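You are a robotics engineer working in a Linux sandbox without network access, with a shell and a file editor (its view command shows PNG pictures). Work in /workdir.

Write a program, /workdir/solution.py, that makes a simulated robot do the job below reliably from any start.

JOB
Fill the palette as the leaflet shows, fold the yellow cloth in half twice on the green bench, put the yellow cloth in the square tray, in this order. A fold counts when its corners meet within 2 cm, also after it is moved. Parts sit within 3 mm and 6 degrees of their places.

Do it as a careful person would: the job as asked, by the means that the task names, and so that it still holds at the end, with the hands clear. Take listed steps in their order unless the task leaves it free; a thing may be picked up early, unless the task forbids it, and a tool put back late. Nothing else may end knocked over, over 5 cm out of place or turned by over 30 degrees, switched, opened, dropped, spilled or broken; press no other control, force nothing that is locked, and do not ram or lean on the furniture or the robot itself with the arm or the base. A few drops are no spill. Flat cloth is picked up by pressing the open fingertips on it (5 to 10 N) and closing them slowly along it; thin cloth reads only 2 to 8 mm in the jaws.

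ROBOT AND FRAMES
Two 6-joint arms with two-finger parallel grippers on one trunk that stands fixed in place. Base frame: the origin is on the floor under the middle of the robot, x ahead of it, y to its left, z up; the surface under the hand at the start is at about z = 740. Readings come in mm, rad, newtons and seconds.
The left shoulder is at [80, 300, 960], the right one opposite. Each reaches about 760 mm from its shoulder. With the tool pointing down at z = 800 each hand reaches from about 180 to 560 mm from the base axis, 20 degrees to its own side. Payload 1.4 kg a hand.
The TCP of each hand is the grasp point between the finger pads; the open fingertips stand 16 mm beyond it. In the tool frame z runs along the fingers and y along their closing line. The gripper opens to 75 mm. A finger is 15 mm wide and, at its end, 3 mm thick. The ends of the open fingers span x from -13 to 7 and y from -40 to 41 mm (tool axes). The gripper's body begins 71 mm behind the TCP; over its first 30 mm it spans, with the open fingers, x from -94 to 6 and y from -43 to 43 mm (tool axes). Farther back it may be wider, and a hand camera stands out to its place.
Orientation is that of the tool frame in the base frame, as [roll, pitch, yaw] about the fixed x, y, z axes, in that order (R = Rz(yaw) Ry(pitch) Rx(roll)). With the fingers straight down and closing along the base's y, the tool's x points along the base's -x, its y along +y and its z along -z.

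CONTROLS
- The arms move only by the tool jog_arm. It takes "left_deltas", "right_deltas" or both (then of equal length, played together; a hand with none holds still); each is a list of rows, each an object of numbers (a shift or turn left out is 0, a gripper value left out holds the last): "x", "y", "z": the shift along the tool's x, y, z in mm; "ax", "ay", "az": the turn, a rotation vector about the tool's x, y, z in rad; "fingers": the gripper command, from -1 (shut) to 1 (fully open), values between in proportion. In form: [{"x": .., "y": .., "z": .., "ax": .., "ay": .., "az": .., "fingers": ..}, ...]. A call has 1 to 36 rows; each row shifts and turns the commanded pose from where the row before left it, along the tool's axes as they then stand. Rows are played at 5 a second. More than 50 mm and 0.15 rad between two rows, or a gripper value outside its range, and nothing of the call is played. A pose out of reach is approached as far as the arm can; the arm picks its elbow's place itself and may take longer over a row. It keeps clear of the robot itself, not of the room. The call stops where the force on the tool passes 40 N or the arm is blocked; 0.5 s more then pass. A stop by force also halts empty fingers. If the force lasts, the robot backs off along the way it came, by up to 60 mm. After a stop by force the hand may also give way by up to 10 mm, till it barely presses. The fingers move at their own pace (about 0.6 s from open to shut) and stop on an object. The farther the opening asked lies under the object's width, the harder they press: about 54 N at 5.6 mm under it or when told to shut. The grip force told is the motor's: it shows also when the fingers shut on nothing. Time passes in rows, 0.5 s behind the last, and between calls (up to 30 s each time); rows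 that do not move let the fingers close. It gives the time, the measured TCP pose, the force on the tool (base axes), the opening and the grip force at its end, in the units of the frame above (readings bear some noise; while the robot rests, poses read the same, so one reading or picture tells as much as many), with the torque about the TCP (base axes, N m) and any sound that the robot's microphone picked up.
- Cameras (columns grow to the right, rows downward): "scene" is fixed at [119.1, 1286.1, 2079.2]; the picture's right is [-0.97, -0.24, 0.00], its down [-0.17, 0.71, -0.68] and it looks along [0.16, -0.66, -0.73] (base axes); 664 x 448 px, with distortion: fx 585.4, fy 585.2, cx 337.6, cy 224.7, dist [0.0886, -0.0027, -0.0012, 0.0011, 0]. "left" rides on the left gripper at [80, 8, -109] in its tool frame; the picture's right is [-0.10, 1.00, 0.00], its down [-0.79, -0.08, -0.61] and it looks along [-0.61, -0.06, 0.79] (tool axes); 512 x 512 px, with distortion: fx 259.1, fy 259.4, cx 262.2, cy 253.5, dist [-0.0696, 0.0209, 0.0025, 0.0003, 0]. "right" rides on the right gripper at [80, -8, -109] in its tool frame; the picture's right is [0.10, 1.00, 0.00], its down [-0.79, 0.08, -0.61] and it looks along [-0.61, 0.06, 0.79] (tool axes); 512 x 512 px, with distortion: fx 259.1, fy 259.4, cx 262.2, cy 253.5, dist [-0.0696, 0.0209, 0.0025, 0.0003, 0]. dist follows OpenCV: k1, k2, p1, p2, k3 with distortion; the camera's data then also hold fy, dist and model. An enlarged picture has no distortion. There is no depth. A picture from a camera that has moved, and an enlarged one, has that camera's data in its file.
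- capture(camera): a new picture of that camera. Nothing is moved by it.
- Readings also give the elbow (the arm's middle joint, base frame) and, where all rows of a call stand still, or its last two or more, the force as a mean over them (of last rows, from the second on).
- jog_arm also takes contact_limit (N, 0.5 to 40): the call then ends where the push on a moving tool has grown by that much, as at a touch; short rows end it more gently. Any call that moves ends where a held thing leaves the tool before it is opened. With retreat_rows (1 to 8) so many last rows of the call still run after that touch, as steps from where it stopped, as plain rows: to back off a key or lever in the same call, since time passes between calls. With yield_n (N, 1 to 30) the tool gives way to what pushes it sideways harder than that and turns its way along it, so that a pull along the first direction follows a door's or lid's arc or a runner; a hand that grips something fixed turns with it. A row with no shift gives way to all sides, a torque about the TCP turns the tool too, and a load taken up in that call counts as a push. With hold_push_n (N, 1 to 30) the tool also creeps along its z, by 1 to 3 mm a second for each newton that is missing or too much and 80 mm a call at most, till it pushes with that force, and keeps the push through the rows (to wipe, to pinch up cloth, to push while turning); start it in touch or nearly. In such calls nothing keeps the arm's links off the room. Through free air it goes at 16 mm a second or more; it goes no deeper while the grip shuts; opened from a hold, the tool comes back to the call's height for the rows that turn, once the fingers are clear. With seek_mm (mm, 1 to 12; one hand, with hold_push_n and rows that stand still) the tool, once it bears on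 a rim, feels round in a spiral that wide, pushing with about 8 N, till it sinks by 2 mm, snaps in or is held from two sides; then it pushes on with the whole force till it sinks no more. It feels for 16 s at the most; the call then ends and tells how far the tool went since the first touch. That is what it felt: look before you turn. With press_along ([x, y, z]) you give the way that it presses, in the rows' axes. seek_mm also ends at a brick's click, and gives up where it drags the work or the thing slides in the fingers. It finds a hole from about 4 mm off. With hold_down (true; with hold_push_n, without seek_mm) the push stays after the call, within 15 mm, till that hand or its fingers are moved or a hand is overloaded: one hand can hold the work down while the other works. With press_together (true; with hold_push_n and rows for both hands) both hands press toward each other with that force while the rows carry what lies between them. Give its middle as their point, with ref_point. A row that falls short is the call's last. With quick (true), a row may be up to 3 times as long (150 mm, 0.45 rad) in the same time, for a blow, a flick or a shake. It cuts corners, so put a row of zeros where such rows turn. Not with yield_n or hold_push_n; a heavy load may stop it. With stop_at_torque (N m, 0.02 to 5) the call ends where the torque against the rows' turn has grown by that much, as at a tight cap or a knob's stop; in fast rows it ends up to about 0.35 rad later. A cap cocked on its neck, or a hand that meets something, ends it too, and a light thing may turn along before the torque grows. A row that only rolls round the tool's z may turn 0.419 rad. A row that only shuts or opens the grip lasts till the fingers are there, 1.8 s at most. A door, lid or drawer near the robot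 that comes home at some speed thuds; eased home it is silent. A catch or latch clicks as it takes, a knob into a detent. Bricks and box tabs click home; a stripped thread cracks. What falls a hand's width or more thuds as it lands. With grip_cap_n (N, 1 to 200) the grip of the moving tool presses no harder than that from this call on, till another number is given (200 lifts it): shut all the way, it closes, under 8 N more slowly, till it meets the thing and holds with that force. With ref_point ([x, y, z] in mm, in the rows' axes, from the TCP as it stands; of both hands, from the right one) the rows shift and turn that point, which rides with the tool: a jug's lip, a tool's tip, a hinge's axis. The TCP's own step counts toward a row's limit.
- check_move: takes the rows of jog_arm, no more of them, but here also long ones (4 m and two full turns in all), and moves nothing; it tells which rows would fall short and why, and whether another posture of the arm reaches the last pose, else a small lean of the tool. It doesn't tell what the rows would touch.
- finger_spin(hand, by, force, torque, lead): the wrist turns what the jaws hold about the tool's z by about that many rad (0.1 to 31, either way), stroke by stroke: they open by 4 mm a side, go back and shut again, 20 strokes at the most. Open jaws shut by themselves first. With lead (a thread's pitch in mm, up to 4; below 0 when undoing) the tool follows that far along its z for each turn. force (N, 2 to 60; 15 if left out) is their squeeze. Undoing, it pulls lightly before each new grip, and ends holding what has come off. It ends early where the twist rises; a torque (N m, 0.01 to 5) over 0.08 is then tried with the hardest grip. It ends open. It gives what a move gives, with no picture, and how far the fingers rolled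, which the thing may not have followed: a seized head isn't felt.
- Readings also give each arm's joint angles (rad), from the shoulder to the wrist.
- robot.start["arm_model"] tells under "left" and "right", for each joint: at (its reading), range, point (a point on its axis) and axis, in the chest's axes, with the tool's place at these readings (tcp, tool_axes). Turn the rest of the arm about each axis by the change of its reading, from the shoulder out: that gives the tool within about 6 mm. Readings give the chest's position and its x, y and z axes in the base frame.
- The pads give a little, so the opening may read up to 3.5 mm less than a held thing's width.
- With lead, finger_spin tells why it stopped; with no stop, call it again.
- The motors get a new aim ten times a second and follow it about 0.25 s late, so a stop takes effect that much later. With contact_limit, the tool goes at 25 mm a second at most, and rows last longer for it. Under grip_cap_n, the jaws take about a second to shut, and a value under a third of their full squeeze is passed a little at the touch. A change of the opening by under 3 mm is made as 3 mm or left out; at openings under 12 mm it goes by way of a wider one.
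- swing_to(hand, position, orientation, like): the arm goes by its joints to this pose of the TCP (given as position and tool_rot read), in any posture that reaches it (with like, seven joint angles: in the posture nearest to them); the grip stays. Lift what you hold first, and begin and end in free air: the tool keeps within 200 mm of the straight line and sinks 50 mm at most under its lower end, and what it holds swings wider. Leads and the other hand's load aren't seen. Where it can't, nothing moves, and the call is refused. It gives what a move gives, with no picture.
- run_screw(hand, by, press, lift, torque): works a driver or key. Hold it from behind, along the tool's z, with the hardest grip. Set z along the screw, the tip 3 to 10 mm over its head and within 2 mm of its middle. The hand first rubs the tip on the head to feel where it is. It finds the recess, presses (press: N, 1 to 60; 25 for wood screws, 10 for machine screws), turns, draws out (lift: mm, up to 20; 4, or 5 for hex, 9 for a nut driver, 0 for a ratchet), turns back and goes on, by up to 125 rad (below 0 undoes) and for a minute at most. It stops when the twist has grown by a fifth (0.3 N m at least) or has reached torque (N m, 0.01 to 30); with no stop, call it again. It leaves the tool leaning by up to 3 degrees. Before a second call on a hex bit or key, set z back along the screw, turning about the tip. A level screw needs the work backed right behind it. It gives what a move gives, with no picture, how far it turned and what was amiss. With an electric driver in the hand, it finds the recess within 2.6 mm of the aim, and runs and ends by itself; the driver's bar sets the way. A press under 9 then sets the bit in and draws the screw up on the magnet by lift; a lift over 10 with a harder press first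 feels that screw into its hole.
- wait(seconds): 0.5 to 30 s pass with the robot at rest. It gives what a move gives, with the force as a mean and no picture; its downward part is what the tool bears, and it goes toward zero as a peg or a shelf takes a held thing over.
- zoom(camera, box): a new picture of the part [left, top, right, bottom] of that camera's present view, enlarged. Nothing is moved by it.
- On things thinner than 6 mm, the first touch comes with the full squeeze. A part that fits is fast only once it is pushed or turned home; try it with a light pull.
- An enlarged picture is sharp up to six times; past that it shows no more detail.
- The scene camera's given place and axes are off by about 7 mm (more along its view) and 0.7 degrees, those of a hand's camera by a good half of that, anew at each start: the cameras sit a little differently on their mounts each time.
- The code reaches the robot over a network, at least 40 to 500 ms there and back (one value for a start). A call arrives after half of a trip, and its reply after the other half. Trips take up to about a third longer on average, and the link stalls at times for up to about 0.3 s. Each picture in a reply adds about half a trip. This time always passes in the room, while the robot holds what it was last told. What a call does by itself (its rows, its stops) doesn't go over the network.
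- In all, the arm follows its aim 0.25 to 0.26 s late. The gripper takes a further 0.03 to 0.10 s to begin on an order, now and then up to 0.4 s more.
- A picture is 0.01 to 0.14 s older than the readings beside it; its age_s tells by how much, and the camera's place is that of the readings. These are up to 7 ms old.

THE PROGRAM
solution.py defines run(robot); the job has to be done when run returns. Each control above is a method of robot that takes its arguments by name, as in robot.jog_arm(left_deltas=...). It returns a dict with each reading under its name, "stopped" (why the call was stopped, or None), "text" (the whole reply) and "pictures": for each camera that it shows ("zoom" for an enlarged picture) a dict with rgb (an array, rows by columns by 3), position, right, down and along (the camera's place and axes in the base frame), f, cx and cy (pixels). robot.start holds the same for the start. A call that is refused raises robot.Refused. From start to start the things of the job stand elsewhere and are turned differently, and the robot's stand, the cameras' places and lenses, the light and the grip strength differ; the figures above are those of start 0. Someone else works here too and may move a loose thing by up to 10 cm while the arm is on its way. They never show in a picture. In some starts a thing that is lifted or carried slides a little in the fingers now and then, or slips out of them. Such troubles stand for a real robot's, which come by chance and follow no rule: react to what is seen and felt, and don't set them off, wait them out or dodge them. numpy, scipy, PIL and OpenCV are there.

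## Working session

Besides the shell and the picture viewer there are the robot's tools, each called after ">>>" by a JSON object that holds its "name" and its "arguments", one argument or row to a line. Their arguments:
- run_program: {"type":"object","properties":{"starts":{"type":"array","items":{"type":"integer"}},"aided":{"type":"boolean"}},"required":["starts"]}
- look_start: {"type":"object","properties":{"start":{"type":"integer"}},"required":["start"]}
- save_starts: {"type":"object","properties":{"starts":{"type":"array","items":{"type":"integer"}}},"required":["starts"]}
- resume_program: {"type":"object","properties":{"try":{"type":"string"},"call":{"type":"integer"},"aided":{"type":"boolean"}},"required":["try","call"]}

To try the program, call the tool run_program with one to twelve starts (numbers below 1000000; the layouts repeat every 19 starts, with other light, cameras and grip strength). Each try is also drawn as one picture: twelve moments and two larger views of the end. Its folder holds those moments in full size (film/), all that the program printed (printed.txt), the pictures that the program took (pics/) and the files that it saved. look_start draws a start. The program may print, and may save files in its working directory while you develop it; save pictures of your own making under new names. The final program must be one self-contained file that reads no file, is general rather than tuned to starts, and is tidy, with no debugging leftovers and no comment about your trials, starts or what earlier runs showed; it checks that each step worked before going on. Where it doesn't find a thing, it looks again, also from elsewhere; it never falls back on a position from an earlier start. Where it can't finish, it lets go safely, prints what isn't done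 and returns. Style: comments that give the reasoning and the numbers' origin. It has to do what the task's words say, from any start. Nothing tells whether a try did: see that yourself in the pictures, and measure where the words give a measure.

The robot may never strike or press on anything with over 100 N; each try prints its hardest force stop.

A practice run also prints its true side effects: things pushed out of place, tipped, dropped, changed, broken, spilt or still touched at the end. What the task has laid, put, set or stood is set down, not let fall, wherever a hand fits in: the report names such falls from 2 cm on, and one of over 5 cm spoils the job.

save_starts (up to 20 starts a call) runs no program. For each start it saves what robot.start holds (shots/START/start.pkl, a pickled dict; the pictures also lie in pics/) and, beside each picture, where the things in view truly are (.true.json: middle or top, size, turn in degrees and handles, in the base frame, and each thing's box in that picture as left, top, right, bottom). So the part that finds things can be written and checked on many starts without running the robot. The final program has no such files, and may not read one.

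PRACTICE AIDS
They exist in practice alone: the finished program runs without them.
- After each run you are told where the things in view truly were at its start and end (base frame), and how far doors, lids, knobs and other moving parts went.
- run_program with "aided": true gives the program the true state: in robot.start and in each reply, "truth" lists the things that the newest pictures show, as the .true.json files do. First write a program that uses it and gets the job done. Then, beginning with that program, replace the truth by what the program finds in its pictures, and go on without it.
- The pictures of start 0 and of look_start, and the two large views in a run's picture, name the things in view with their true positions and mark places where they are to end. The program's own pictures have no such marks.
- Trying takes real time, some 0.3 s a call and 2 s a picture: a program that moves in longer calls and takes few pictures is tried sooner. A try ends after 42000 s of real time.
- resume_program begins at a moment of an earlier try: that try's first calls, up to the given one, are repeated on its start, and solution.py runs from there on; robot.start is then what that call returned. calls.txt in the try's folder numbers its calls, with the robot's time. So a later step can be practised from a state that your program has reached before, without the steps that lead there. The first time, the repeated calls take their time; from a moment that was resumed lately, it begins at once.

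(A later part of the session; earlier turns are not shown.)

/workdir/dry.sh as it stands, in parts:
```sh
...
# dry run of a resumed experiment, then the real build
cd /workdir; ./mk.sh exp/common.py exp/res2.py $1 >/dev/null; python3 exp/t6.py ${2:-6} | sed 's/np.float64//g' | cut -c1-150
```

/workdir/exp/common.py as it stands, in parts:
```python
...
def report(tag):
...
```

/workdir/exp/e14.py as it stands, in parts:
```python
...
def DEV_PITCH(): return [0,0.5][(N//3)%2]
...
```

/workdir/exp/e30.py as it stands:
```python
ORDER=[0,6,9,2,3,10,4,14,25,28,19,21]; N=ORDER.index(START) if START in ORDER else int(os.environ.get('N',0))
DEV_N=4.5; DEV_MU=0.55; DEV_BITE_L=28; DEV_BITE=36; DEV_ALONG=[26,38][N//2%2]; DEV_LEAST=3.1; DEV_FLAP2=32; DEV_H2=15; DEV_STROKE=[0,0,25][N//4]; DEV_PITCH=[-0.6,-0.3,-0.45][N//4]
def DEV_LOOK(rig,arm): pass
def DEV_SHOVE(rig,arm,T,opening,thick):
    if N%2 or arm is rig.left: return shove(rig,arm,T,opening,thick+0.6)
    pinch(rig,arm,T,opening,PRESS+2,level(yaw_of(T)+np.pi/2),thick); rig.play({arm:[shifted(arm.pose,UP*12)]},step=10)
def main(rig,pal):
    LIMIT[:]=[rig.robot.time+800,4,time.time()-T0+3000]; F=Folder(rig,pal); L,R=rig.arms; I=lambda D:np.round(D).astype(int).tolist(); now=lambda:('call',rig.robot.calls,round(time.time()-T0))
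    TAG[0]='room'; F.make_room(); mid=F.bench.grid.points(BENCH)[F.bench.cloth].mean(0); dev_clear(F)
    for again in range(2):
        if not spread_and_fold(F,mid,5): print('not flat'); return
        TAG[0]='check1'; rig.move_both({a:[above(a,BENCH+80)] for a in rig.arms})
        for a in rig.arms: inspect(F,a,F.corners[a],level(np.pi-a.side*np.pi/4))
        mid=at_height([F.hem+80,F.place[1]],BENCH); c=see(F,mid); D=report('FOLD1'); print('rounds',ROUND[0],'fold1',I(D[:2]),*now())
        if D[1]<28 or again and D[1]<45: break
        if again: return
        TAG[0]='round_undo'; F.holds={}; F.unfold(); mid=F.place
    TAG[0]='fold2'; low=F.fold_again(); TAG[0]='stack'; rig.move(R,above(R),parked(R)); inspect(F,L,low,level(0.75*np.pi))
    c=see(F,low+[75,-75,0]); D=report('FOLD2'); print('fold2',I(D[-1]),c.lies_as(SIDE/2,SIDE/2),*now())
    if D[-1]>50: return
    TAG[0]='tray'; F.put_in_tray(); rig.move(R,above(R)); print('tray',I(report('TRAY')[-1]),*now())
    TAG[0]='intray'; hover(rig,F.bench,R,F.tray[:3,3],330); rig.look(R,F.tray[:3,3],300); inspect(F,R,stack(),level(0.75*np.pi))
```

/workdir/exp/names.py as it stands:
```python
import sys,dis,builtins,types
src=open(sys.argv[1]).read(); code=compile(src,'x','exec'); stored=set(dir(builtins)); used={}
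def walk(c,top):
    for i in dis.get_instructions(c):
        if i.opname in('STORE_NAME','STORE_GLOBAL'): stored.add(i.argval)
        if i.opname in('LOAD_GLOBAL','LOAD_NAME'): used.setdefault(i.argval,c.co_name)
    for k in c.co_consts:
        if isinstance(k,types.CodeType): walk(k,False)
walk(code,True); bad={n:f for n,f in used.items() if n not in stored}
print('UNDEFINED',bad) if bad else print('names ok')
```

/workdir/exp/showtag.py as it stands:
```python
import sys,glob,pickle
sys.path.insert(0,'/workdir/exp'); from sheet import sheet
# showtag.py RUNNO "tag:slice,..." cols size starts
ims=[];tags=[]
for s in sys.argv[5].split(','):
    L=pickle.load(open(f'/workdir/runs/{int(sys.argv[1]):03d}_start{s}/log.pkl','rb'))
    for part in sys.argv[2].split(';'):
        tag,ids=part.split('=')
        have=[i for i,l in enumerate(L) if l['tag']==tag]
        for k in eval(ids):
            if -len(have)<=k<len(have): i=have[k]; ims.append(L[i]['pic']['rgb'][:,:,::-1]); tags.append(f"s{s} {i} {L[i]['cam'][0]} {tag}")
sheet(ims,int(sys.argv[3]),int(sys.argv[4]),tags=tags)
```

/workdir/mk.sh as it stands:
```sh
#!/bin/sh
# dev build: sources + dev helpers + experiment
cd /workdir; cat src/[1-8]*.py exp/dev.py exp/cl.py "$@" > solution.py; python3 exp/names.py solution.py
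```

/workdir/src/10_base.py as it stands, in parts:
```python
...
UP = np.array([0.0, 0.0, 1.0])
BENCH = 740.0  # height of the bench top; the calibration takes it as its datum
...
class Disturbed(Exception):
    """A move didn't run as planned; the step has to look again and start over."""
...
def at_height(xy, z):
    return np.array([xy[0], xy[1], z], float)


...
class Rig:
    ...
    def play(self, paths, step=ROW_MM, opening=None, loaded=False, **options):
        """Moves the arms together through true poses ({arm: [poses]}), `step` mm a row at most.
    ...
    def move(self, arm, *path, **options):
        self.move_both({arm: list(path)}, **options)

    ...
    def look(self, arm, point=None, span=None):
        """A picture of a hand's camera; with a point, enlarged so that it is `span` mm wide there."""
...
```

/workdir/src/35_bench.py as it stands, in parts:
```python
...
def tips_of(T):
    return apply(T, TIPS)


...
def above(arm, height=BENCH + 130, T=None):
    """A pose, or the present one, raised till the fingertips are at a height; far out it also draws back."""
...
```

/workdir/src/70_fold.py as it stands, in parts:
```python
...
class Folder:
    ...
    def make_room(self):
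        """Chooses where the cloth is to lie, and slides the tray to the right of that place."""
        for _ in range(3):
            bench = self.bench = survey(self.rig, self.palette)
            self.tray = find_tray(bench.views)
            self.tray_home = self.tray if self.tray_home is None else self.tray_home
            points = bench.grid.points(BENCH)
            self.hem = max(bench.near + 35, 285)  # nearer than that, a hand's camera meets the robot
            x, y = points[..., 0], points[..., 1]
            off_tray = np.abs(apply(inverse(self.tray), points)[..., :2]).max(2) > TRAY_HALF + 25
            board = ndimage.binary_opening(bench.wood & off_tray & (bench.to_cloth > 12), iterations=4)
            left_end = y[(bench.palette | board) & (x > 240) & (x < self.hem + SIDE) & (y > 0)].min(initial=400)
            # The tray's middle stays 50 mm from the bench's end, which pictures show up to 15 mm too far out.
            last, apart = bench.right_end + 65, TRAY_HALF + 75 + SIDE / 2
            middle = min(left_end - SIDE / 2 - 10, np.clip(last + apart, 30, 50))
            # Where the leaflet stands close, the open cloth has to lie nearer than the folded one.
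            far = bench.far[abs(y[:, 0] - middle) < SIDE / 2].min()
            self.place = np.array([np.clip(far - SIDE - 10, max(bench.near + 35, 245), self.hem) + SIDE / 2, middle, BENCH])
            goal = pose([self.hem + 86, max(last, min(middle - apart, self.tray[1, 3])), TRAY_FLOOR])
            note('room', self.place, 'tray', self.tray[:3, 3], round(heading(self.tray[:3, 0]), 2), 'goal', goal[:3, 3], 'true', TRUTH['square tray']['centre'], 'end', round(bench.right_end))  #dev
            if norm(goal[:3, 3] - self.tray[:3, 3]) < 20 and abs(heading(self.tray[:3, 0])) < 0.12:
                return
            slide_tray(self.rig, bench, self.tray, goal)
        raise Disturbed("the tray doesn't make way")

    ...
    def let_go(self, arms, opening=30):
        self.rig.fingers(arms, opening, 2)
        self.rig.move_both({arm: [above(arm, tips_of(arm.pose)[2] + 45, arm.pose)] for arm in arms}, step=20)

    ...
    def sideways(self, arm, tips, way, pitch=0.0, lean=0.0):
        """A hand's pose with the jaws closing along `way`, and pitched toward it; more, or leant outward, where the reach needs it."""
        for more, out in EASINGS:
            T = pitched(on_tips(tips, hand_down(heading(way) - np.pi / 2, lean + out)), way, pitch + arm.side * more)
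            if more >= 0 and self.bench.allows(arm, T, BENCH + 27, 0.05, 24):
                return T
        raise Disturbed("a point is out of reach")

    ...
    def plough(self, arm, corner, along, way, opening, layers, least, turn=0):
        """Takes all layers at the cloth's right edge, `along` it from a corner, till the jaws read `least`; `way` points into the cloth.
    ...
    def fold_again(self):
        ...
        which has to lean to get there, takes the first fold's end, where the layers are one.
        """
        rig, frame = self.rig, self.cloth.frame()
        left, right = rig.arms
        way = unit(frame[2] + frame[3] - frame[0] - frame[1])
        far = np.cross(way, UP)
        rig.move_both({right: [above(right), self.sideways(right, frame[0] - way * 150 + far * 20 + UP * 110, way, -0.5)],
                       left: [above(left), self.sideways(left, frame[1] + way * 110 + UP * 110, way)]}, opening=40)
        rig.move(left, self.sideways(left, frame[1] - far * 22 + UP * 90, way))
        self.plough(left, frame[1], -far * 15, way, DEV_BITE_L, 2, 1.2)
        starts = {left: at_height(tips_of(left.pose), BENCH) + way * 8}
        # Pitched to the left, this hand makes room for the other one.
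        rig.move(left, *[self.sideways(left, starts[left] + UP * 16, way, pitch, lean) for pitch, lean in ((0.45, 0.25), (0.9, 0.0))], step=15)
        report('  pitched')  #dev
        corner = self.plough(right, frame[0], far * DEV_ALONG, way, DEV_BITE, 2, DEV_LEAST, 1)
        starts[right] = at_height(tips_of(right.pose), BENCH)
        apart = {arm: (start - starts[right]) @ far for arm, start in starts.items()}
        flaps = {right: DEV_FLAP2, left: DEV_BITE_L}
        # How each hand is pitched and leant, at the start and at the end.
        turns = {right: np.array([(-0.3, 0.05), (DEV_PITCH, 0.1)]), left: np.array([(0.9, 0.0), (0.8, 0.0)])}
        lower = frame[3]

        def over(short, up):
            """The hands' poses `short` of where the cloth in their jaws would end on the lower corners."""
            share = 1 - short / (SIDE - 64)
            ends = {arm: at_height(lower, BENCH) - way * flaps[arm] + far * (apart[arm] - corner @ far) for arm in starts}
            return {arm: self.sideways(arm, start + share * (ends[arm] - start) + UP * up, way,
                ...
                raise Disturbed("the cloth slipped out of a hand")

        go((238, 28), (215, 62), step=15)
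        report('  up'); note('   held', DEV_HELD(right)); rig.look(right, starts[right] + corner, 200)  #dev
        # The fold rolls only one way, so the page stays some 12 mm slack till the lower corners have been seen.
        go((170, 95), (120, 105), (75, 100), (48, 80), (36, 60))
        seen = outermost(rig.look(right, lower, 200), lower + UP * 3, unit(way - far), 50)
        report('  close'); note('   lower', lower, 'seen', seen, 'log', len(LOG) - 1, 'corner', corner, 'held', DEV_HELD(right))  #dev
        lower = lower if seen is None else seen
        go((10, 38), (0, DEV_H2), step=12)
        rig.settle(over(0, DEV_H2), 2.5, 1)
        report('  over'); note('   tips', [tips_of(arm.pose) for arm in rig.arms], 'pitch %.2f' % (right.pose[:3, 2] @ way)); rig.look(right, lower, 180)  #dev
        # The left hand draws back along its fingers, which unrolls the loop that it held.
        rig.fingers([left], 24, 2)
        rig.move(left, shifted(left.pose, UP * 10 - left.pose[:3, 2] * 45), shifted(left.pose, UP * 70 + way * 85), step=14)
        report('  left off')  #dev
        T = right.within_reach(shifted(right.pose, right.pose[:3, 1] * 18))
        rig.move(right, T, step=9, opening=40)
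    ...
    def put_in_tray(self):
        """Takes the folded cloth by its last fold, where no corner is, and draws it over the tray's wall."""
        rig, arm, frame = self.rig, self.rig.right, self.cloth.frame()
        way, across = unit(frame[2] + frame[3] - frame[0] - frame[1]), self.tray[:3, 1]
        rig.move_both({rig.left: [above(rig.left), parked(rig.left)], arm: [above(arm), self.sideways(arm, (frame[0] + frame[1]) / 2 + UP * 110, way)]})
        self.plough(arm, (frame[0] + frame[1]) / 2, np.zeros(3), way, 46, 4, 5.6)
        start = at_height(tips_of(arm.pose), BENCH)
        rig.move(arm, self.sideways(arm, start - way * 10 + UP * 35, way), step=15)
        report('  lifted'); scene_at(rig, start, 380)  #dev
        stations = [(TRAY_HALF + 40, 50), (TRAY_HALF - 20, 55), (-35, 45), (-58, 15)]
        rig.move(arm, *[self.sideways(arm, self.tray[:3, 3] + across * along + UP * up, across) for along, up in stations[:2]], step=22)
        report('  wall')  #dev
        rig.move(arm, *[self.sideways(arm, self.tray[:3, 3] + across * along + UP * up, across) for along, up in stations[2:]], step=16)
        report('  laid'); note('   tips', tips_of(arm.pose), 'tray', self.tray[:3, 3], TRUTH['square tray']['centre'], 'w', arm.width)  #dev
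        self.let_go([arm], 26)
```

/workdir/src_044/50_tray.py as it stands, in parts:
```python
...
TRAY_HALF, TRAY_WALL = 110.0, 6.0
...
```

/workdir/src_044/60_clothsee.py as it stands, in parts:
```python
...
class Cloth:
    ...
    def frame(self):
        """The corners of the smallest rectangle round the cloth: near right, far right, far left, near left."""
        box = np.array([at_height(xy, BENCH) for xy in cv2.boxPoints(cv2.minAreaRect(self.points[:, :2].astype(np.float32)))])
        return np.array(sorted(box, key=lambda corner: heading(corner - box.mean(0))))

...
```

View /workdir/v/a.png

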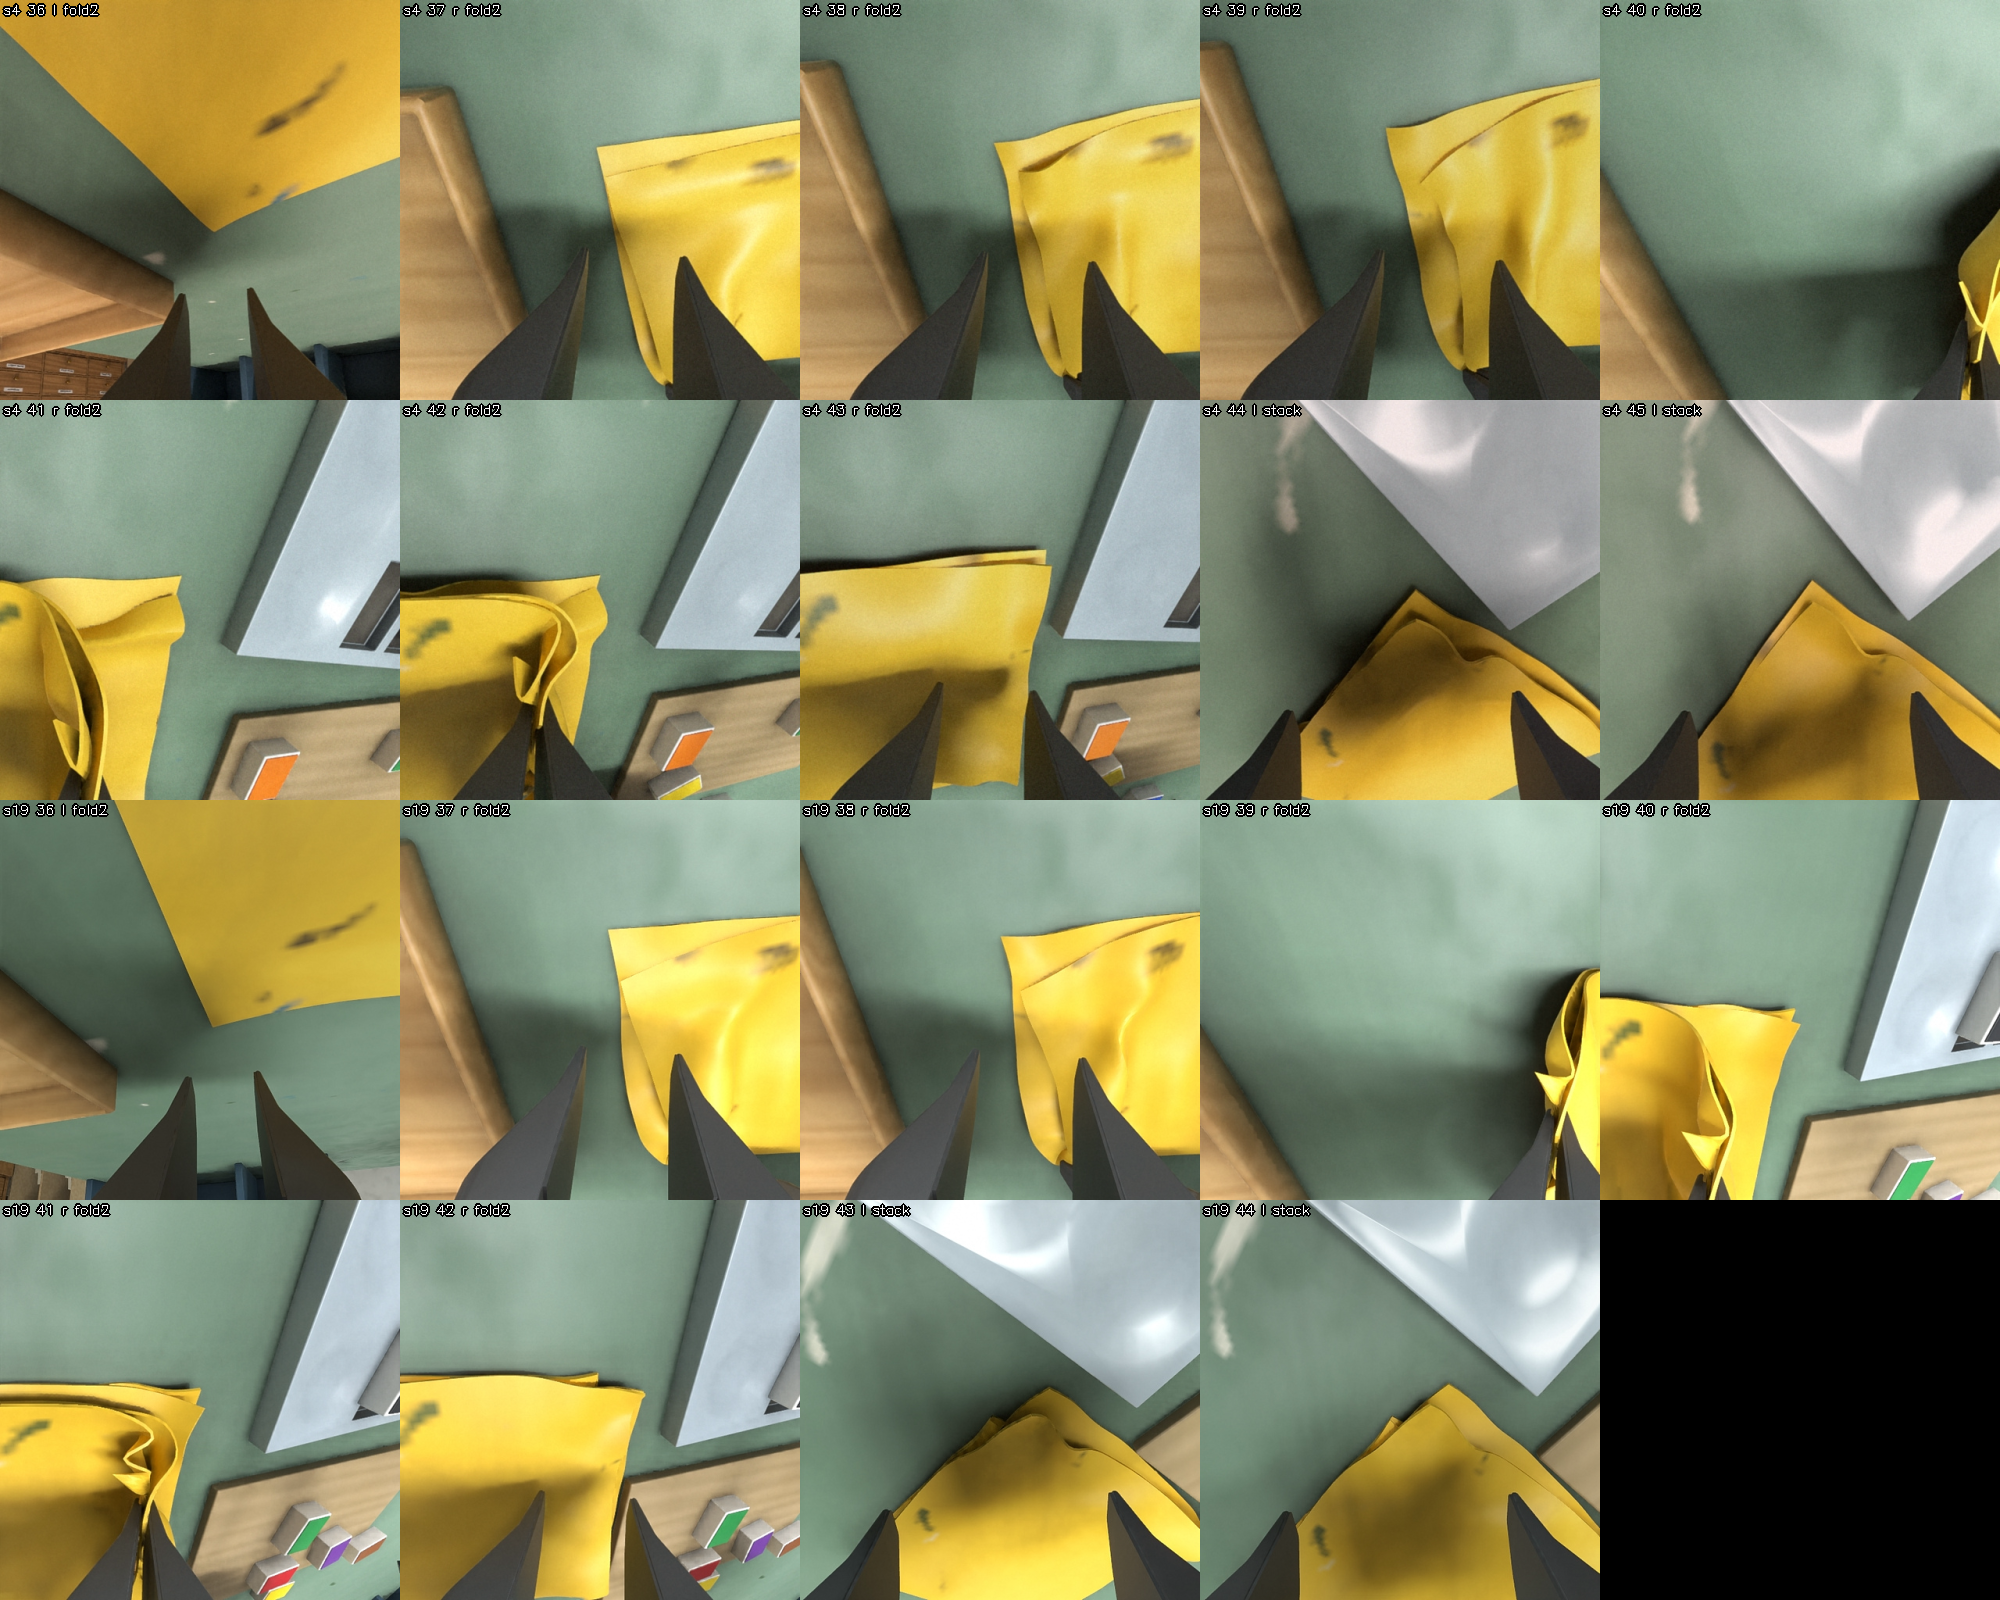

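```bash
cd /workdir && for s in 0 9 25; do echo "== $s"; grep " fold2 " runs/048_start$s/trace.txt | cut -d'[' -f1-3,4 | cut -c1-130 | tail -22; awk '/^FOLD1/{buf=""} {buf=buf"\n"$0} END{print buf}' runs/048_start$s/notes.txt | grep -e "shove w" -e "rim " | cut -c1-210; done; for s in 6 2 10 14 28 21; do echo == $s;  awk '/^FOLD1/{buf=""} {buf=buf"\n"$0} END{print buf}' runs/048_start$s/notes.txt | grep -e "shove w" -e "rim " | head -8| cut -c1-210; done
```

```text
== 0
175 fold2 218.7 [435.4, -42.1, 866.9] [297.7, -300.1, 874.5] 39.9 39.9 0.1 0.7 [
176 fold2 220.0 [409.0, -150.4, 847.8] [297.7, -299.8, 874.2] 39.9 39.9 0.3 0.3 [
177 fold2 221.2 [415.8, -144.4, 800.8] [297.7, -299.7, 874.2] 28.0 39.9 -1.9 0.3 [
178 fold2 222.3 [415.7, -144.3, 799.9] [297.7, -299.7, 874.2] 28.0 39.9 1.4 0.3 [
179 fold2 223.4 [415.7, -144.3, 799.9] [297.7, -299.7, 874.1] 28.0 39.9 0.6 0.9 [
181 fold2 224.7 [414.2, -146.4, 773.1] [297.6, -299.7, 874.0] 28.0 39.9 1.1 0.9 [
182 fold2 225.5 [414.8, -145.7, 771.9] [297.6, -299.9, 874.0] 28.0 39.9 0.6 0.7 [
183 fold2 227.7 [415.1, -145.3, 762.4] [297.6, -299.9, 874.0] 28.0 39.9 6.5 0.2 [
184 fold2 228.9 [415.0, -143.2, 762.4] [297.5, -299.9, 874.0] 20.6 39.9 5.1 0.0 [
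185 fold2 230.6 [418.6, -131.4, 762.3] [297.5, -299.9, 874.0] 8.8 39.9 6.0 0.8 [
186 fold2 231.6 [419.2, -128.4, 762.8] [297.5, -299.9, 874.0] 1.8 39.9 5.9 -0.3 [
187 fold2 232.7 [419.3, -128.4, 763.0] [297.5, -299.9, 874.0] 1.8 39.9 5.7 1.1 [
188 fold2 234.3 [418.8, -126.7, 766.7] [297.5, -299.9, 874.0] 1.8 39.9 0.8 0.3 [
189 fold2 236.6 [429.0, -107.2, 764.8] [297.5, -299.9, 874.0] 0.0 39.9 1.1 -0.2 [
  rim left corner [ 433.5 -147.5  740. ] rim [ 418.5 -148.6  740. ] log 36
    shove w 20.6 off [-0.4 -1.  -0.1] tilt 0.102 0.110 force [ 0.5  2.5 -4.5] [-1.3 -0.7  5.1]
    shove w 8.8 off [ 2.8  6.1 -0. ] tilt 0.192 0.169 force [ 0.2  2.  -4.5] [-2.1 -0.3  6. ]
    shove w 1.8 off [2.9 5.8 1.1] tilt 0.200 0.169 force [-0.2  1.5 -4.5] [-1.6  0.8  5.9]
== 9
190 fold2 249.9 [423.0, -86.1, 767.5] [286.5, -281.9, 868.5] 0.0 40.0 1.3 1.3 [
191 fold2 252.0 [422.9, -86.3, 767.7] [311.3, -115.9, 803.5] 0.0 36.0 0.0 -1.2 [
192 fold2 253.1 [422.9, -86.3, 767.7] [311.3, -115.9, 803.4] 0.0 36.0 0.5 -0.1 [
194 fold2 254.4 [422.9, -86.3, 767.7] [311.7, -112.5, 766.2] 0.0 36.0 0.3 1.2 [
195 fold2 255.2 [422.9, -86.3, 767.7] [309.2, -114.1, 765.0] 0.0 36.0 0.3 -0.7 [
196 fold2 256.1 [423.0, -86.3, 767.7] [307.8, -114.2, 766.9] 0.0 36.0 0.3 -0.7 [
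197 fold2 257.0 [423.0, -86.3, 767.7] [310.1, -113.1, 767.8] 0.0 36.0 0.3 0.2 [
198 fold2 258.2 [423.0, -86.3, 767.7] [311.6, -111.9, 758.9] 0.0 36.0 0.3 3.7 [
199 fold2 260.3 [423.0, -86.3, 767.7] [312.0, -112.5, 758.3] 0.0 36.0 0.3 8.5 [
200 fold2 263.5 [423.0, -86.2, 767.7] [316.7, -95.5, 759.1] 0.0 3.1 -0.2 9.0 [
201 fold2 264.5 [423.0, -86.2, 767.7] [316.8, -96.0, 760.0] 0.0 3.1 -0.9 2.8 [
202 fold2 265.8 [423.0, -86.2, 767.6] [319.5, -91.2, 761.6] 0.0 29.8 -0.5 2.1 [
203 fold2 267.1 [423.1, -86.2, 767.6] [315.3, -91.0, 802.8] 0.0 30.1 0.0 -0.9 [
204 fold2 268.6 [423.1, -86.2, 767.6] [309.3, -109.8, 802.5] 0.0 40.0 -0.6 0.5 [
205 fold2 269.8 [423.1, -86.2, 767.6] [309.4, -109.8, 802.5] 0.0 40.0 0.3 0.4 [
207 fold2 271.1 [423.1, -86.2, 767.6] [318.3, -109.1, 769.3] 0.0 40.0 0.5 1.4 [
208 fold2 271.9 [423.1, -86.2, 767.6] [316.0, -110.5, 766.7] 0.0 40.0 0.5 -1.1 [
209 fold2 273.0 [423.1, -86.2, 767.6] [317.6, -110.0, 758.6] 0.0 40.0 0.3 2.0 [
210 fold2 275.0 [423.1, -86.2, 767.6] [316.9, -108.9, 758.2] 0.0 40.0 0.4 9.6 [
211 fold2 278.8 [423.1, -86.2, 767.6] [322.7, -93.2, 759.0] 0.0 4.7 -0.2 9.7 [
212 fold2 279.8 [423.1, -86.2, 767.5] [322.6, -93.1, 760.1] 0.0 4.7 0.6 1.3 [
213 fold2 281.6 [421.4, -54.1, 806.1] [319.0, -67.6, 812.4] 0.0 4.3 0.6 -0.5 [
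  rim left corner [ 434.  -129.1  740. ] rim [ 418.9 -129.9  740. ] log 36
    shove w 20.1 off [-0.3  1.3 -0.4] tilt 0.105 0.112 force [ 0.2  2.4 -4.5] [ 1.2 -2.1  3.5]
    shove w 7.8 off [-0.9  6.7  0.5] tilt 0.187 0.169 force [ 0.3  1.8 -4.5] [ 0.9 -2.1  4.6]
    shove w 1.6 off [-0.3  5.8  1.3] tilt 0.189 0.169 force [ 0.3  1.3 -4.5] [ 0.3 -1.7  5.2]
  rim right corner [ 270.2 -120.9  740. ] rim [ 308.1 -123.9  740. ] log 37
  rim right corner [ 277. -122.  740.] rim [ 315.  -122.3  740. ] log 38
== 25
188 fold2 229.4 [420.6, -128.5, 761.5] [278.2, -286.2, 872.8] 24.4 40.0 5.6 -0.3 [
189 fold2 230.6 [419.7, -126.1, 760.8] [278.2, -286.2, 872.8] 11.8 40.0 4.4 1.0 [
190 fold2 231.7 [419.9, -122.8, 760.2] [278.2, -286.2, 872.8] 0.0 40.0 4.1 0.4 [
191 fold2 232.7 [419.9, -122.7, 760.1] [278.2, -286.2, 872.8] 0.0 40.0 3.6 -0.4 [
192 fold2 234.5 [419.3, -123.7, 766.6] [278.2, -286.2, 872.8] 0.0 40.0 0.4 -0.9 [
193 fold2 235.7 [419.8, -124.5, 766.9] [278.2, -286.2, 872.8] 30.0 40.0 -0.3 -0.6 [
194 fold2 236.9 [418.7, -123.5, 807.1] [278.2, -286.2, 872.8] 30.0 40.0 -0.4 0.2 [
195 fold2 238.2 [418.7, -126.8, 796.1] [278.2, -286.1, 872.7] 35.9 40.0 -1.1 -0.4 [
196 fold2 239.3 [418.3, -126.6, 795.4] [278.2, -286.2, 872.7] 35.9 40.0 -0.2 0.1 [
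197 fold2 240.3 [418.3, -126.6, 795.4] [278.2, -286.2, 872.7] 35.9 40.0 0.4 -0.5 [
199 fold2 241.6 [421.6, -125.7, 771.3] [278.1, -286.2, 872.7] 35.9 40.0 -0.1 1.2 [
200 fold2 242.5 [424.2, -125.0, 767.5] [278.2, -286.2, 872.7] 35.9 40.0 0.3 0.5 [
201 fold2 243.4 [421.3, -123.2, 763.7] [278.1, -286.2, 872.7] 35.9 40.0 0.9 1.4 [
202 fold2 244.2 [421.7, -123.0, 764.7] [278.1, -286.2, 872.7] 35.9 40.0 -0.4 -0.2 [
203 fold2 246.3 [421.3, -126.4, 760.9] [278.1, -286.1, 872.7] 35.9 40.0 6.3 -0.3 [
204 fold2 247.8 [423.2, -121.7, 761.2] [278.1, -286.2, 872.7] 24.1 40.0 3.9 -0.2 [
205 fold2 249.0 [421.1, -116.4, 760.7] [278.1, -286.2, 872.7] 11.8 40.0 3.0 -0.1 [
206 fold2 250.2 [420.5, -113.3, 759.9] [278.1, -286.2, 872.7] 0.0 40.0 4.7 0.2 [
207 fold2 251.2 [420.5, -113.3, 759.9] [278.1, -286.2, 872.7] 0.0 40.0 4.8 0.2 [
208 fold2 252.9 [419.1, -114.4, 770.1] [278.1, -286.2, 872.7] 0.0 40.0 1.1 0.4 [
209 fold2 254.2 [420.8, -113.7, 771.4] [278.1, -286.2, 872.7] 30.0 40.0 0.4 0.3 [
210 fold2 255.4 [421.4, -111.7, 813.9] [278.1, -286.2, 872.6] 30.0 40.0 -0.4 0.8 [
  rim left corner [ 439.3 -137.3  740. ] rim [ 424.3 -137.   740. ] log 36
    shove w 19.6 off [-1.2  0.4  0. ] tilt 0.109 0.114 force [ 0.6  2.4 -4.5] [-1.4 -0.8  2.6]
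    shove w 8.5 off [-2.4 -2.5 -0. ] tilt 0.155 0.169 force [ 0.8  2.6 -4.5] [-3.7  0.6  3.7]
    shove w 0.0 off [-3.1 -5.1  0.6] tilt 0.154 0.169 force [ 1.2  3.  -4.5] [ 1.1 -5.8  3.8]
  rim left corner [ 439.5 -136.9  740. ] rim [ 424.5 -136.   740. ] log 37
    shove w 24.4 off [-0.1 -2.2 -0.3] tilt 0.083 0.094 force [ 0.5  2.6 -4.5] [-0.3 -4.7  5.6]
    shove w 11.8 off [-1.8 -5.4 -0.9] tilt 0.145 0.169 force [ 0.7  3.1 -4.5] [-4.5  1.1  4.4]
    shove w 0.0 off [-2.7 -7.7 -0.4] tilt 0.155 0.169 force [ 1.   3.7 -4.5] [-0.4 -3.6  4.1]
  rim left corner [ 443.2 -132.8  740. ] rim [ 428.2 -132.5  740. ] log 38
    shove w 24.1 off [ 1.1 -3.   0.3] tilt 0.076 0.096 force [-0.   2.7 -4.5] [ 1.2 -3.5  3.9]
    shove w 11.8 off [-1.  -3.2 -0.1] tilt 0.145 0.169 force [ 0.1  3.  -4.5] [-0.6 -0.3  3. ]
    shove w 0.0 off [-1.7 -5.8  0.2] tilt 0.157 0.169 force [ 0.3  3.5 -4.5] [ 1.  -4.2  4.7]
== 6
  rim left corner [ 436.3 -129.3  740. ] rim [ 421.3 -129.2  740. ] log 36
    shove w 20.6 off [ 0.6 -0.5 -0.5] tilt 0.109 0.110 force [ 0.1  2.5 -4.5] [-2.7  1.7  4.4]
    shove w 7.5 off [ 1.4 10.1 -0.2] tilt 0.212 0.169 force [-0.1  1.7 -4.5] [-2.9  2.7  6. ]
    shove w 2.9 off [2.5 7.5 2.9] tilt 0.209 0.169 force [-0.4  1.  -4.5] [ 0.3 -1.4  6.4]
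  rim right corner [ 282.8 -119.3  740. ] rim [ 308.8 -119.4  740. ] log 37
    shove w 24.0 off [ 1.4  3.  -0. ] tilt 0.107 0.096 force [ 0.5  2.  -4.5] [-0.5 -0.4  5.5]
    shove w 11.8 off [ 3.1  3.6 -0.1] tilt 0.182 0.169 force [ 0.3  1.6 -4.5] [ 0.8 -0.4  5.5]
    shove w 2.1 off [2.1 3.5 1.5] tilt 0.193 0.169 force [ 0.2  1.2 -4.5] [-1.  -1.   4.9]
== 2
  rim left corner [ 426.1 -133.9  740. ] rim [ 411.  -134.7  740. ] log 36
    shove w 20.4 off [0.1 1.  0.1] tilt 0.114 0.110 force [ 0.4  2.4 -4.5] [-2.  -0.4  4.6]
    shove w 7.6 off [3.1 5.6 0.6] tilt 0.196 0.169 force [ 0.1  1.9 -4.5] [ 0.6 -2.3  5.5]
    shove w 2.1 off [1.9 4.4 0.9] tilt 0.198 0.169 force [-0.2  1.5 -4.5] [-0.9 -0.5  5.6]
  rim right corner [ 271.8 -129.4  740. ] rim [ 309.8 -127.   740. ] log 37
    shove w 25.0 off [-1.   1.3  0.1] tilt 0.099 0.092 force [ 0.6  2.2 -4.5] [-1.8 -2.4  5.8]
    shove w 10.9 off [3.  4.1 0.6] tilt 0.186 0.169 force [ 0.4  1.8 -4.5] [-0.4 -0.3  3.6]
    shove w 2.7 off [3.6 3.8 2.5] tilt 0.197 0.169 force [ 0.2  1.4 -4.5] [-0.3 -0.4  3.7]
== 10
  rim left corner [ 452.  -138.6  740. ] rim [ 437.  -139.8  740. ] log 36
    shove w 20.2 off [ 1.6 -1.9 -0.3] tilt 0.115 0.111 force [ 0.2  2.6 -4.5] [-1.6  0.3  5.1]
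    shove w 7.6 off [ 2.5  5.7 -0. ] tilt 0.198 0.169 force [-0.1  2.1 -4.5] [-0.9 -1.7  6.1]
    shove w 2.0 off [2.  3.4 0.4] tilt 0.195 0.169 force [-0.3  1.8 -4.5] [ 0.9 -2.8  5.4]
  rim right corner [ 308.6 -139.7  740. ] rim [ 334.6 -136.7  740. ] log 37
    shove w 23.8 off [-0.7  1.3  0.4] tilt 0.106 0.097 force [ 0.5  2.3 -4.5] [-0.4 -1.8  5.1]
    shove w 10.2 off [2.6 3.7 1.2] tilt 0.191 0.169 force [ 0.3  1.8 -4.5] [-0.1 -0.4 -0.2]
    shove w 2.4 off [5.6 5.5 1.3] tilt 0.199 0.169 force [ 0.   1.2 -4.5] [-0.4 -1.2  4.5]
== 14
  rim left corner [ 431. -110.  740.] rim [ 416.  -111.3  740. ] log 36
    shove w 20.5 off [ 0.6  0.5 -0.8] tilt 0.114 0.110 force [-0.1  2.4 -4.5] [-0.5 -2.3  3. ]
    shove w 7.6 off [-0.8  5.5 -0.1] tilt 0.198 0.169 force [-0.   2.  -4.5] [ 2.  -4.   4.2]
    shove w 1.5 off [0.2 7.  0.8] tilt 0.202 0.169 force [-0.1  1.4 -4.5] [ 0.  -1.6  5.4]
  rim right corner [ 269.4 -109.   740. ] rim [ 307.4 -109.1  740. ] log 37
    shove w 23.6 off [ 0.6 -2.8  0.1] tilt 0.092 0.097 force [ 0.2  2.8 -4.5] [ 0.4 -2.5  6.5]
    shove w 11.4 off [2.1 2.4 0.1] tilt 0.183 0.169 force [ 0.1  2.6 -4.5] [ 0.3 -2.4  4.4]
    shove w 2.7 off [5.  6.5 2. ] tilt 0.210 0.169 force [-0.1  1.9 -4.5] [-0.7 -0.9  3.3]
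== 28
  rim left corner [ 435.6 -137.2  740. ] rim [ 420.7 -139.9  740. ] log 36
    shove w 20.0 off [ 1.9 -0.1 -0.1] tilt 0.112 0.112 force [ 0.5  2.4 -4.5] [-1.1 -1.5  6.1]
    shove w 7.3 off [ 2.8  5.7 -0. ] tilt 0.194 0.169 force [ 0.2  1.9 -4.5] [-0.1 -2.1  6.3]
    shove w 2.2 off [2.4 5.6 0.7] tilt 0.197 0.169 force [-0.1  1.4 -4.5] [ 1.  -2.   5.8]
  rim right corner [ 287.2 -143.9  740. ] rim [ 313.2 -146.4  740. ] log 37
    shove w 24.2 off [0.  2.  0.3] tilt 0.103 0.095 force [ 0.4  2.2 -4.5] [-0.3 -1.7  4. ]
    shove w 10.6 off [3.9 4.1 0.3] tilt 0.181 0.169 force [ 0.2  1.7 -4.5] [ 0.  -0.3  5.1]
    shove w 2.6 off [7.2 5.4 2.7] tilt 0.201 0.169 force [-0.3  1.1 -4.5] [ 1.4 -1.5  5. ]
== 21
  rim left corner [ 428.6 -134.5  740. ] rim [ 413.6 -135.   740. ] log 36
    shove w 19.8 off [ 0.5 -0.6 -0.1] tilt 0.111 0.113 force [ 0.4  2.5 -4.5] [-0.9 -0.4  3.9]
    shove w 7.0 off [ 0.7  7.9 -0.1] tilt 0.203 0.169 force [ 0.3  1.8 -4.5] [-0.4  0.7  0.4]
    shove w 1.8 off [0.3 5.7 0.6] tilt 0.202 0.169 force [ 0.2  1.3 -4.5] [-0.2 -1.5  6. ]
  rim right corner [ 269.4 -127.2  740. ] rim [ 307.5 -126.3  740. ] log 37
    shove w 24.7 off [ 0.3  1.3 -0.1] tilt 0.097 0.093 force [ 0.4  2.3 -4.5] [-0.7 -2.7  6.7]
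    shove w 11.4 off [3.6 3.8 0.3] tilt 0.184 0.169 force [ 0.2  1.9 -4.5] [-0.2 -0.3  2.2]
    shove w 2.6 off [5.2 5.3 1.6] tilt 0.197 0.169 force [-0.1  1.4 -4.5] [-0.6 -2.5  4.6]
```

```bash
cd /workdir && python3 exp/showtag.py 048 "tray=[0,1];intray=[0,1,2]" 5 400 4,19
```

```text
(no output)
```

View /workdir/v/a.png

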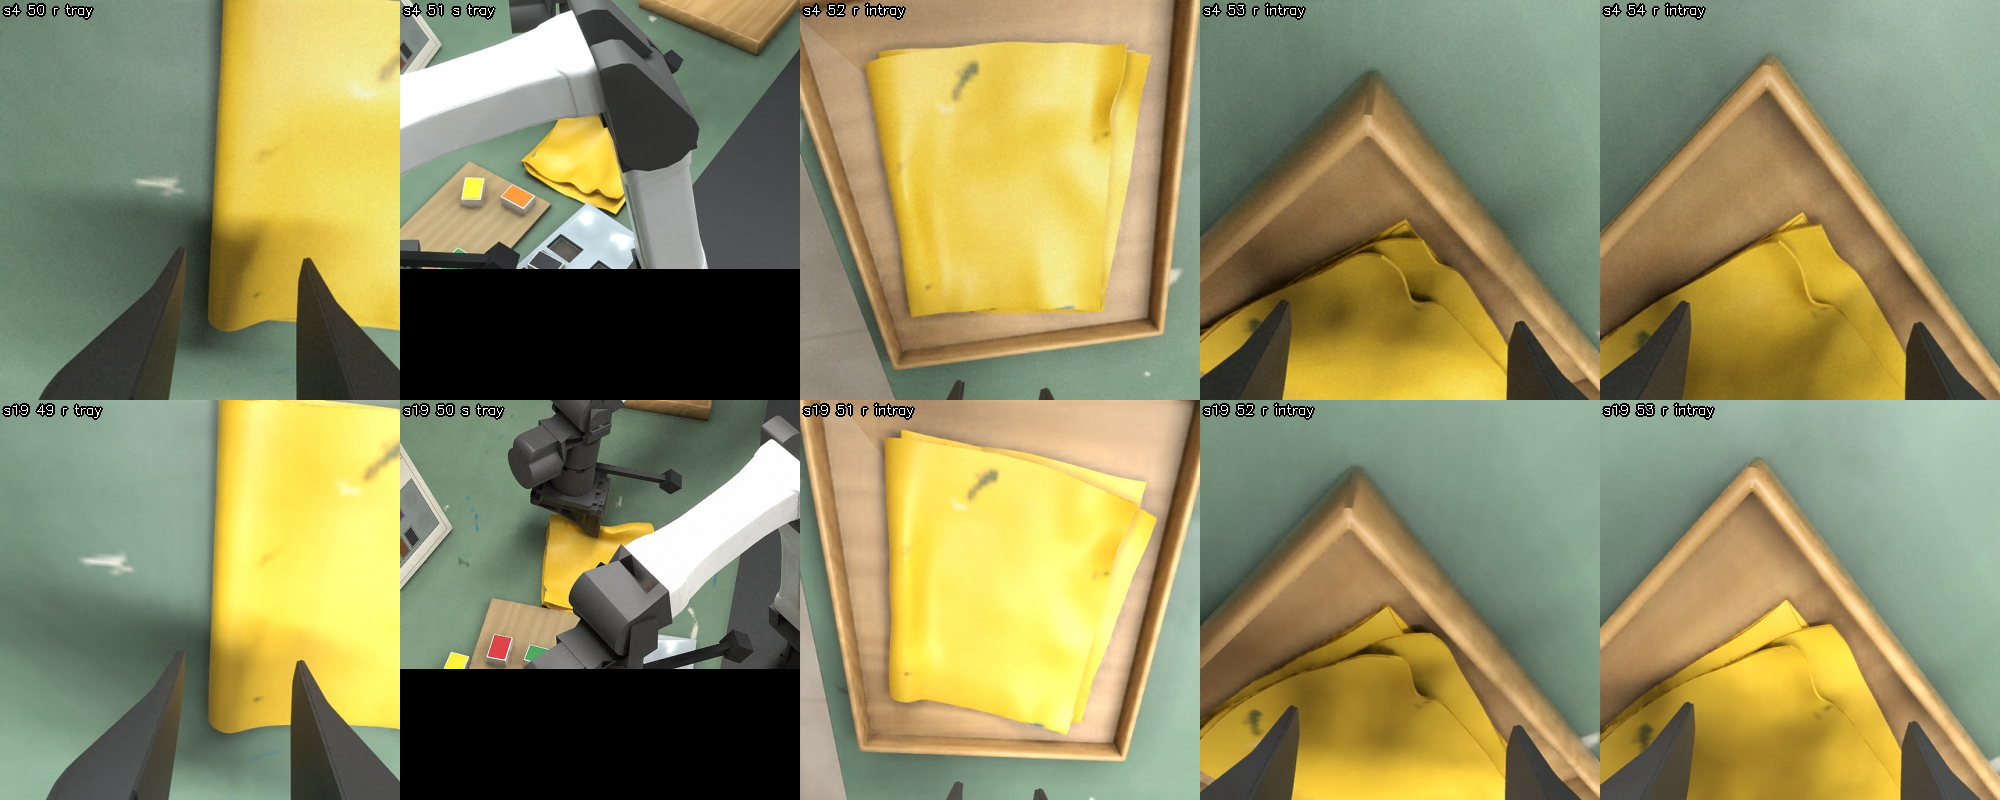

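```bash
cd /workdir && python3 - <<'E'
p='src/70_fold.py'; s=open(p).read()
old=s[s.index("        rig.move(left, self.sideways(left, frame[1] - far * 22"):s.index("        report('  pitched')")]
new='''        for _ in range(3):
            rig.move(left, above(left, BENCH + 50), self.sideways(left, frame[1] - far * DEV_ALONG_L + UP * 90, way))
            self.plough(left, frame[1], -far * DEV_ALONG_L, way, DEV_BITE_L, 2, 1.2)
            starts = {left: at_height(tips_of(left.pose), BENCH) + way * 8}
            # Pitched to the left, this hand makes room for the other one.
            rig.play({left: [self.sideways(left, starts[left] + UP * 14, way, pitch, lean) for pitch, lean in ((0.45, 0.25), (0.9, 0.0))]}, step=15)
            if left.width > 1:
                break
            self.let_go([left])
        else:
            raise Disturbed("the jaws don't keep the cloth")
'''
s=s.replace(old,new)
s=s.replace("        flaps = {right: DEV_FLAP2, left: DEV_BITE_L}\n","        flaps = {right: DEV_FLAP2 - corner @ way, left: DEV_BITE_L - 4}\n        rig.look(right, starts[right] + corner * 0.5, 110)  #dev\n")
s=s.replace("stations = [(TRAY_HALF + 40, 50), (TRAY_HALF - 20, 55), (-35, 45), (-58, 15)]","stations = [(TRAY_HALF + 40, DEV_OVER), (TRAY_HALF - 20, DEV_OVER + 3), (-35, DEV_OVER - 8), (-58, 15)]")
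s=s.replace("start - way * 10 + UP * 35, way), step=15)","start - way * 10 + UP * (DEV_OVER - 18), way), step=15)")
s=s.replace("np.zeros(3), way, 46, 4, 5.6)","np.zeros(3), way, DEV_BITE_T, 4, 4.4)")
s=s.replace("        lower = lower if seen is None else seen\n","        lower = lower if seen is None else seen + far * 3 - way * 2\n")
open(p,'w').write(s)
s=open('exp/e30.py').read()
a=s.index('DEV_N=4.5'); b=s.index('def DEV_LOOK')
s=s[:a]+"DEV_N=4.5; DEV_MU=0.45; DEV_BITE_L=38; DEV_ALONG_L=[22,28][N//6]; DEV_BITE=[32,38][N//2%2]; DEV_ALONG=[32,40][(N//4+N//2)%2]; DEV_LEAST=1.5; DEV_FLAP2=6; DEV_H2=[15,10,15][N//4]; DEV_STROKE=0; DEV_PITCH=[-0.6,-0.45,-0.3][N//4]; DEV_OVER=[52,40][N//2%2]; DEV_BITE_T=[46,36][N%3==1]\n"+s[b:]
s=s.replace("if N%2 or arm is rig.left:","if N%2 and thick<3 or arm is rig.left:")
s=s.replace("if D[1]<28 or again and D[1]<45: break","if D[1]<30 or again and D[1]<45: break")
open('exp/e31.py','w').write(s)
E
./mk.sh exp/common.py exp/e31.py; for N in 6; do SHOW=12 python3 exp/t5.py 044:6:30 044:4:-29 044:14:50 044:9:50:0.1 044:2:50:-0.1 2>&1 | sed 's/np.float64//g' | cut -c1-200 | grep -v -e home -e intray -e room | awk 'NR<60'; done
```

```text
names ok
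  PLOUGH left 38 w 4 slid [ -1.2  20.5 -27.5] lean 0.5 0.0 [[0, 0, 0],
  PLOUGH right 32 w 4 slid [ 2.  13.8 -3.8] lean 0.0 -0.15 [[0, 0, 0],
  PLOUGH left 38 w 4 slid [  4.8  22.1 -35.1] lean 0.6 -0.3 [[0, 0, 0]
  PLOUGH right 38 w 4 slid [ 3.4 20.6 10.8] lean 0.0 -0.15 [[0, 0, 0],
  PLOUGH left 38 w 4 slid [ -0.9  19.7 -24.2] lean 0.35 0.0 [[0, 0, 0]
  PLOUGH right 38 w 4 slid [ 2.3 16.8 -4.9] lean 0.0 -0.15 [[0, 0, 0],
  PLOUGH left 38 w 4 slid [ -0.2  20.  -26.3] lean 0.4 -0.05 [[0, 0, 0
  PLOUGH right 38 w 4 slid [ 1.1 21.  11.1] lean 0.0 -0.05 [[0, 0, 0],
  PLOUGH left 38 w 4 slid [  0.9  19.6 -24.5] lean 0.35 -0.1 [[0, 0, 0
  PLOUGH right 38 w 4 slid [ 4.  16.3 -4.1] lean 0.0 -0.25 [[0, 0, 0],
6 [439.  30. 740.] [ 337. -138.  745.] [ 371. -309.  745.] 193 -399 [451. 832. 862. 862. 862. 862.]
   fold2 ok 63 {'gap': (31, 35), 'wrist': (228, 35), 'x': (210, 53)}
   tray ok 36 {'gap': (99, 59), 'wrist': (323, 64), 'x': (263, 75)}
4 [439. -29. 740.] [ 307. -306.  745.] [ 371. -368.  745.] 163 -504 [790. 784. 817. 862. 664. 634.]
   fold2 ok 63 {'gap': (30, 36), 'wrist': (207, 36), 'x': (212, 49)}
   tray ok 35 {'wrist': (301, 62), 'x': (263, 71), 'gap': (99, 57)}
14 [439.  50. 740.] [ 352. -210.  745.] [ 371. -286.  745.] 193 -351 [451. 451. 862. 862. 862. 862.]
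   fold2 ok 63 {'gap': (22, 35), 'wrist': (206, 35), 'x': (211, 51)}
   tray ok 35 {'wrist': (312, 64), 'x': (263, 76), 'gap': (99, 59)}
9 [439.  30. 740.] [ 394. -240.  745.] [ 371. -309.  745.] 241 -402 [451. 862. 862. 862. 862. 862.]
   fold2 ok 62 {'gap': (29, 36), 'wrist': (216, 36), 'x': (214, 49)}
   tray ok 37 {'gap': (99, 57), 'wrist': (322, 62), 'x': (267, 73)}
2 [439.  30. 740.] [ 328. -216.  745.] [ 371. -309.  745.] 190 -399 [451. 814. 862. 862. 823. 712.]
   fold2 ok 64 {'gap': (22, 35), 'wrist': (221, 35), 'x': (203, 34)}
   tray ok 36 {'gap': (99, 59), 'wrist': (316, 64), 'x': (253, 73)}
```

```bash
cd /workdir && sed -i 's/DEV_ALONG_L=\[22,28\]\[N\/\/6\]/DEV_ALONG_L=[22,26][N%2]/; s/^ORDER=\[0,6,9,2,3,10,4,14,25,28,19,21\]/ORDER=[0,6,9,7,2,10,4,13,25,14,17,28]/; s/T0+3000/T0+2300/' exp/e31.py && ./mk.sh exp/common.py exp/e31.py
```

```text
names ok
```

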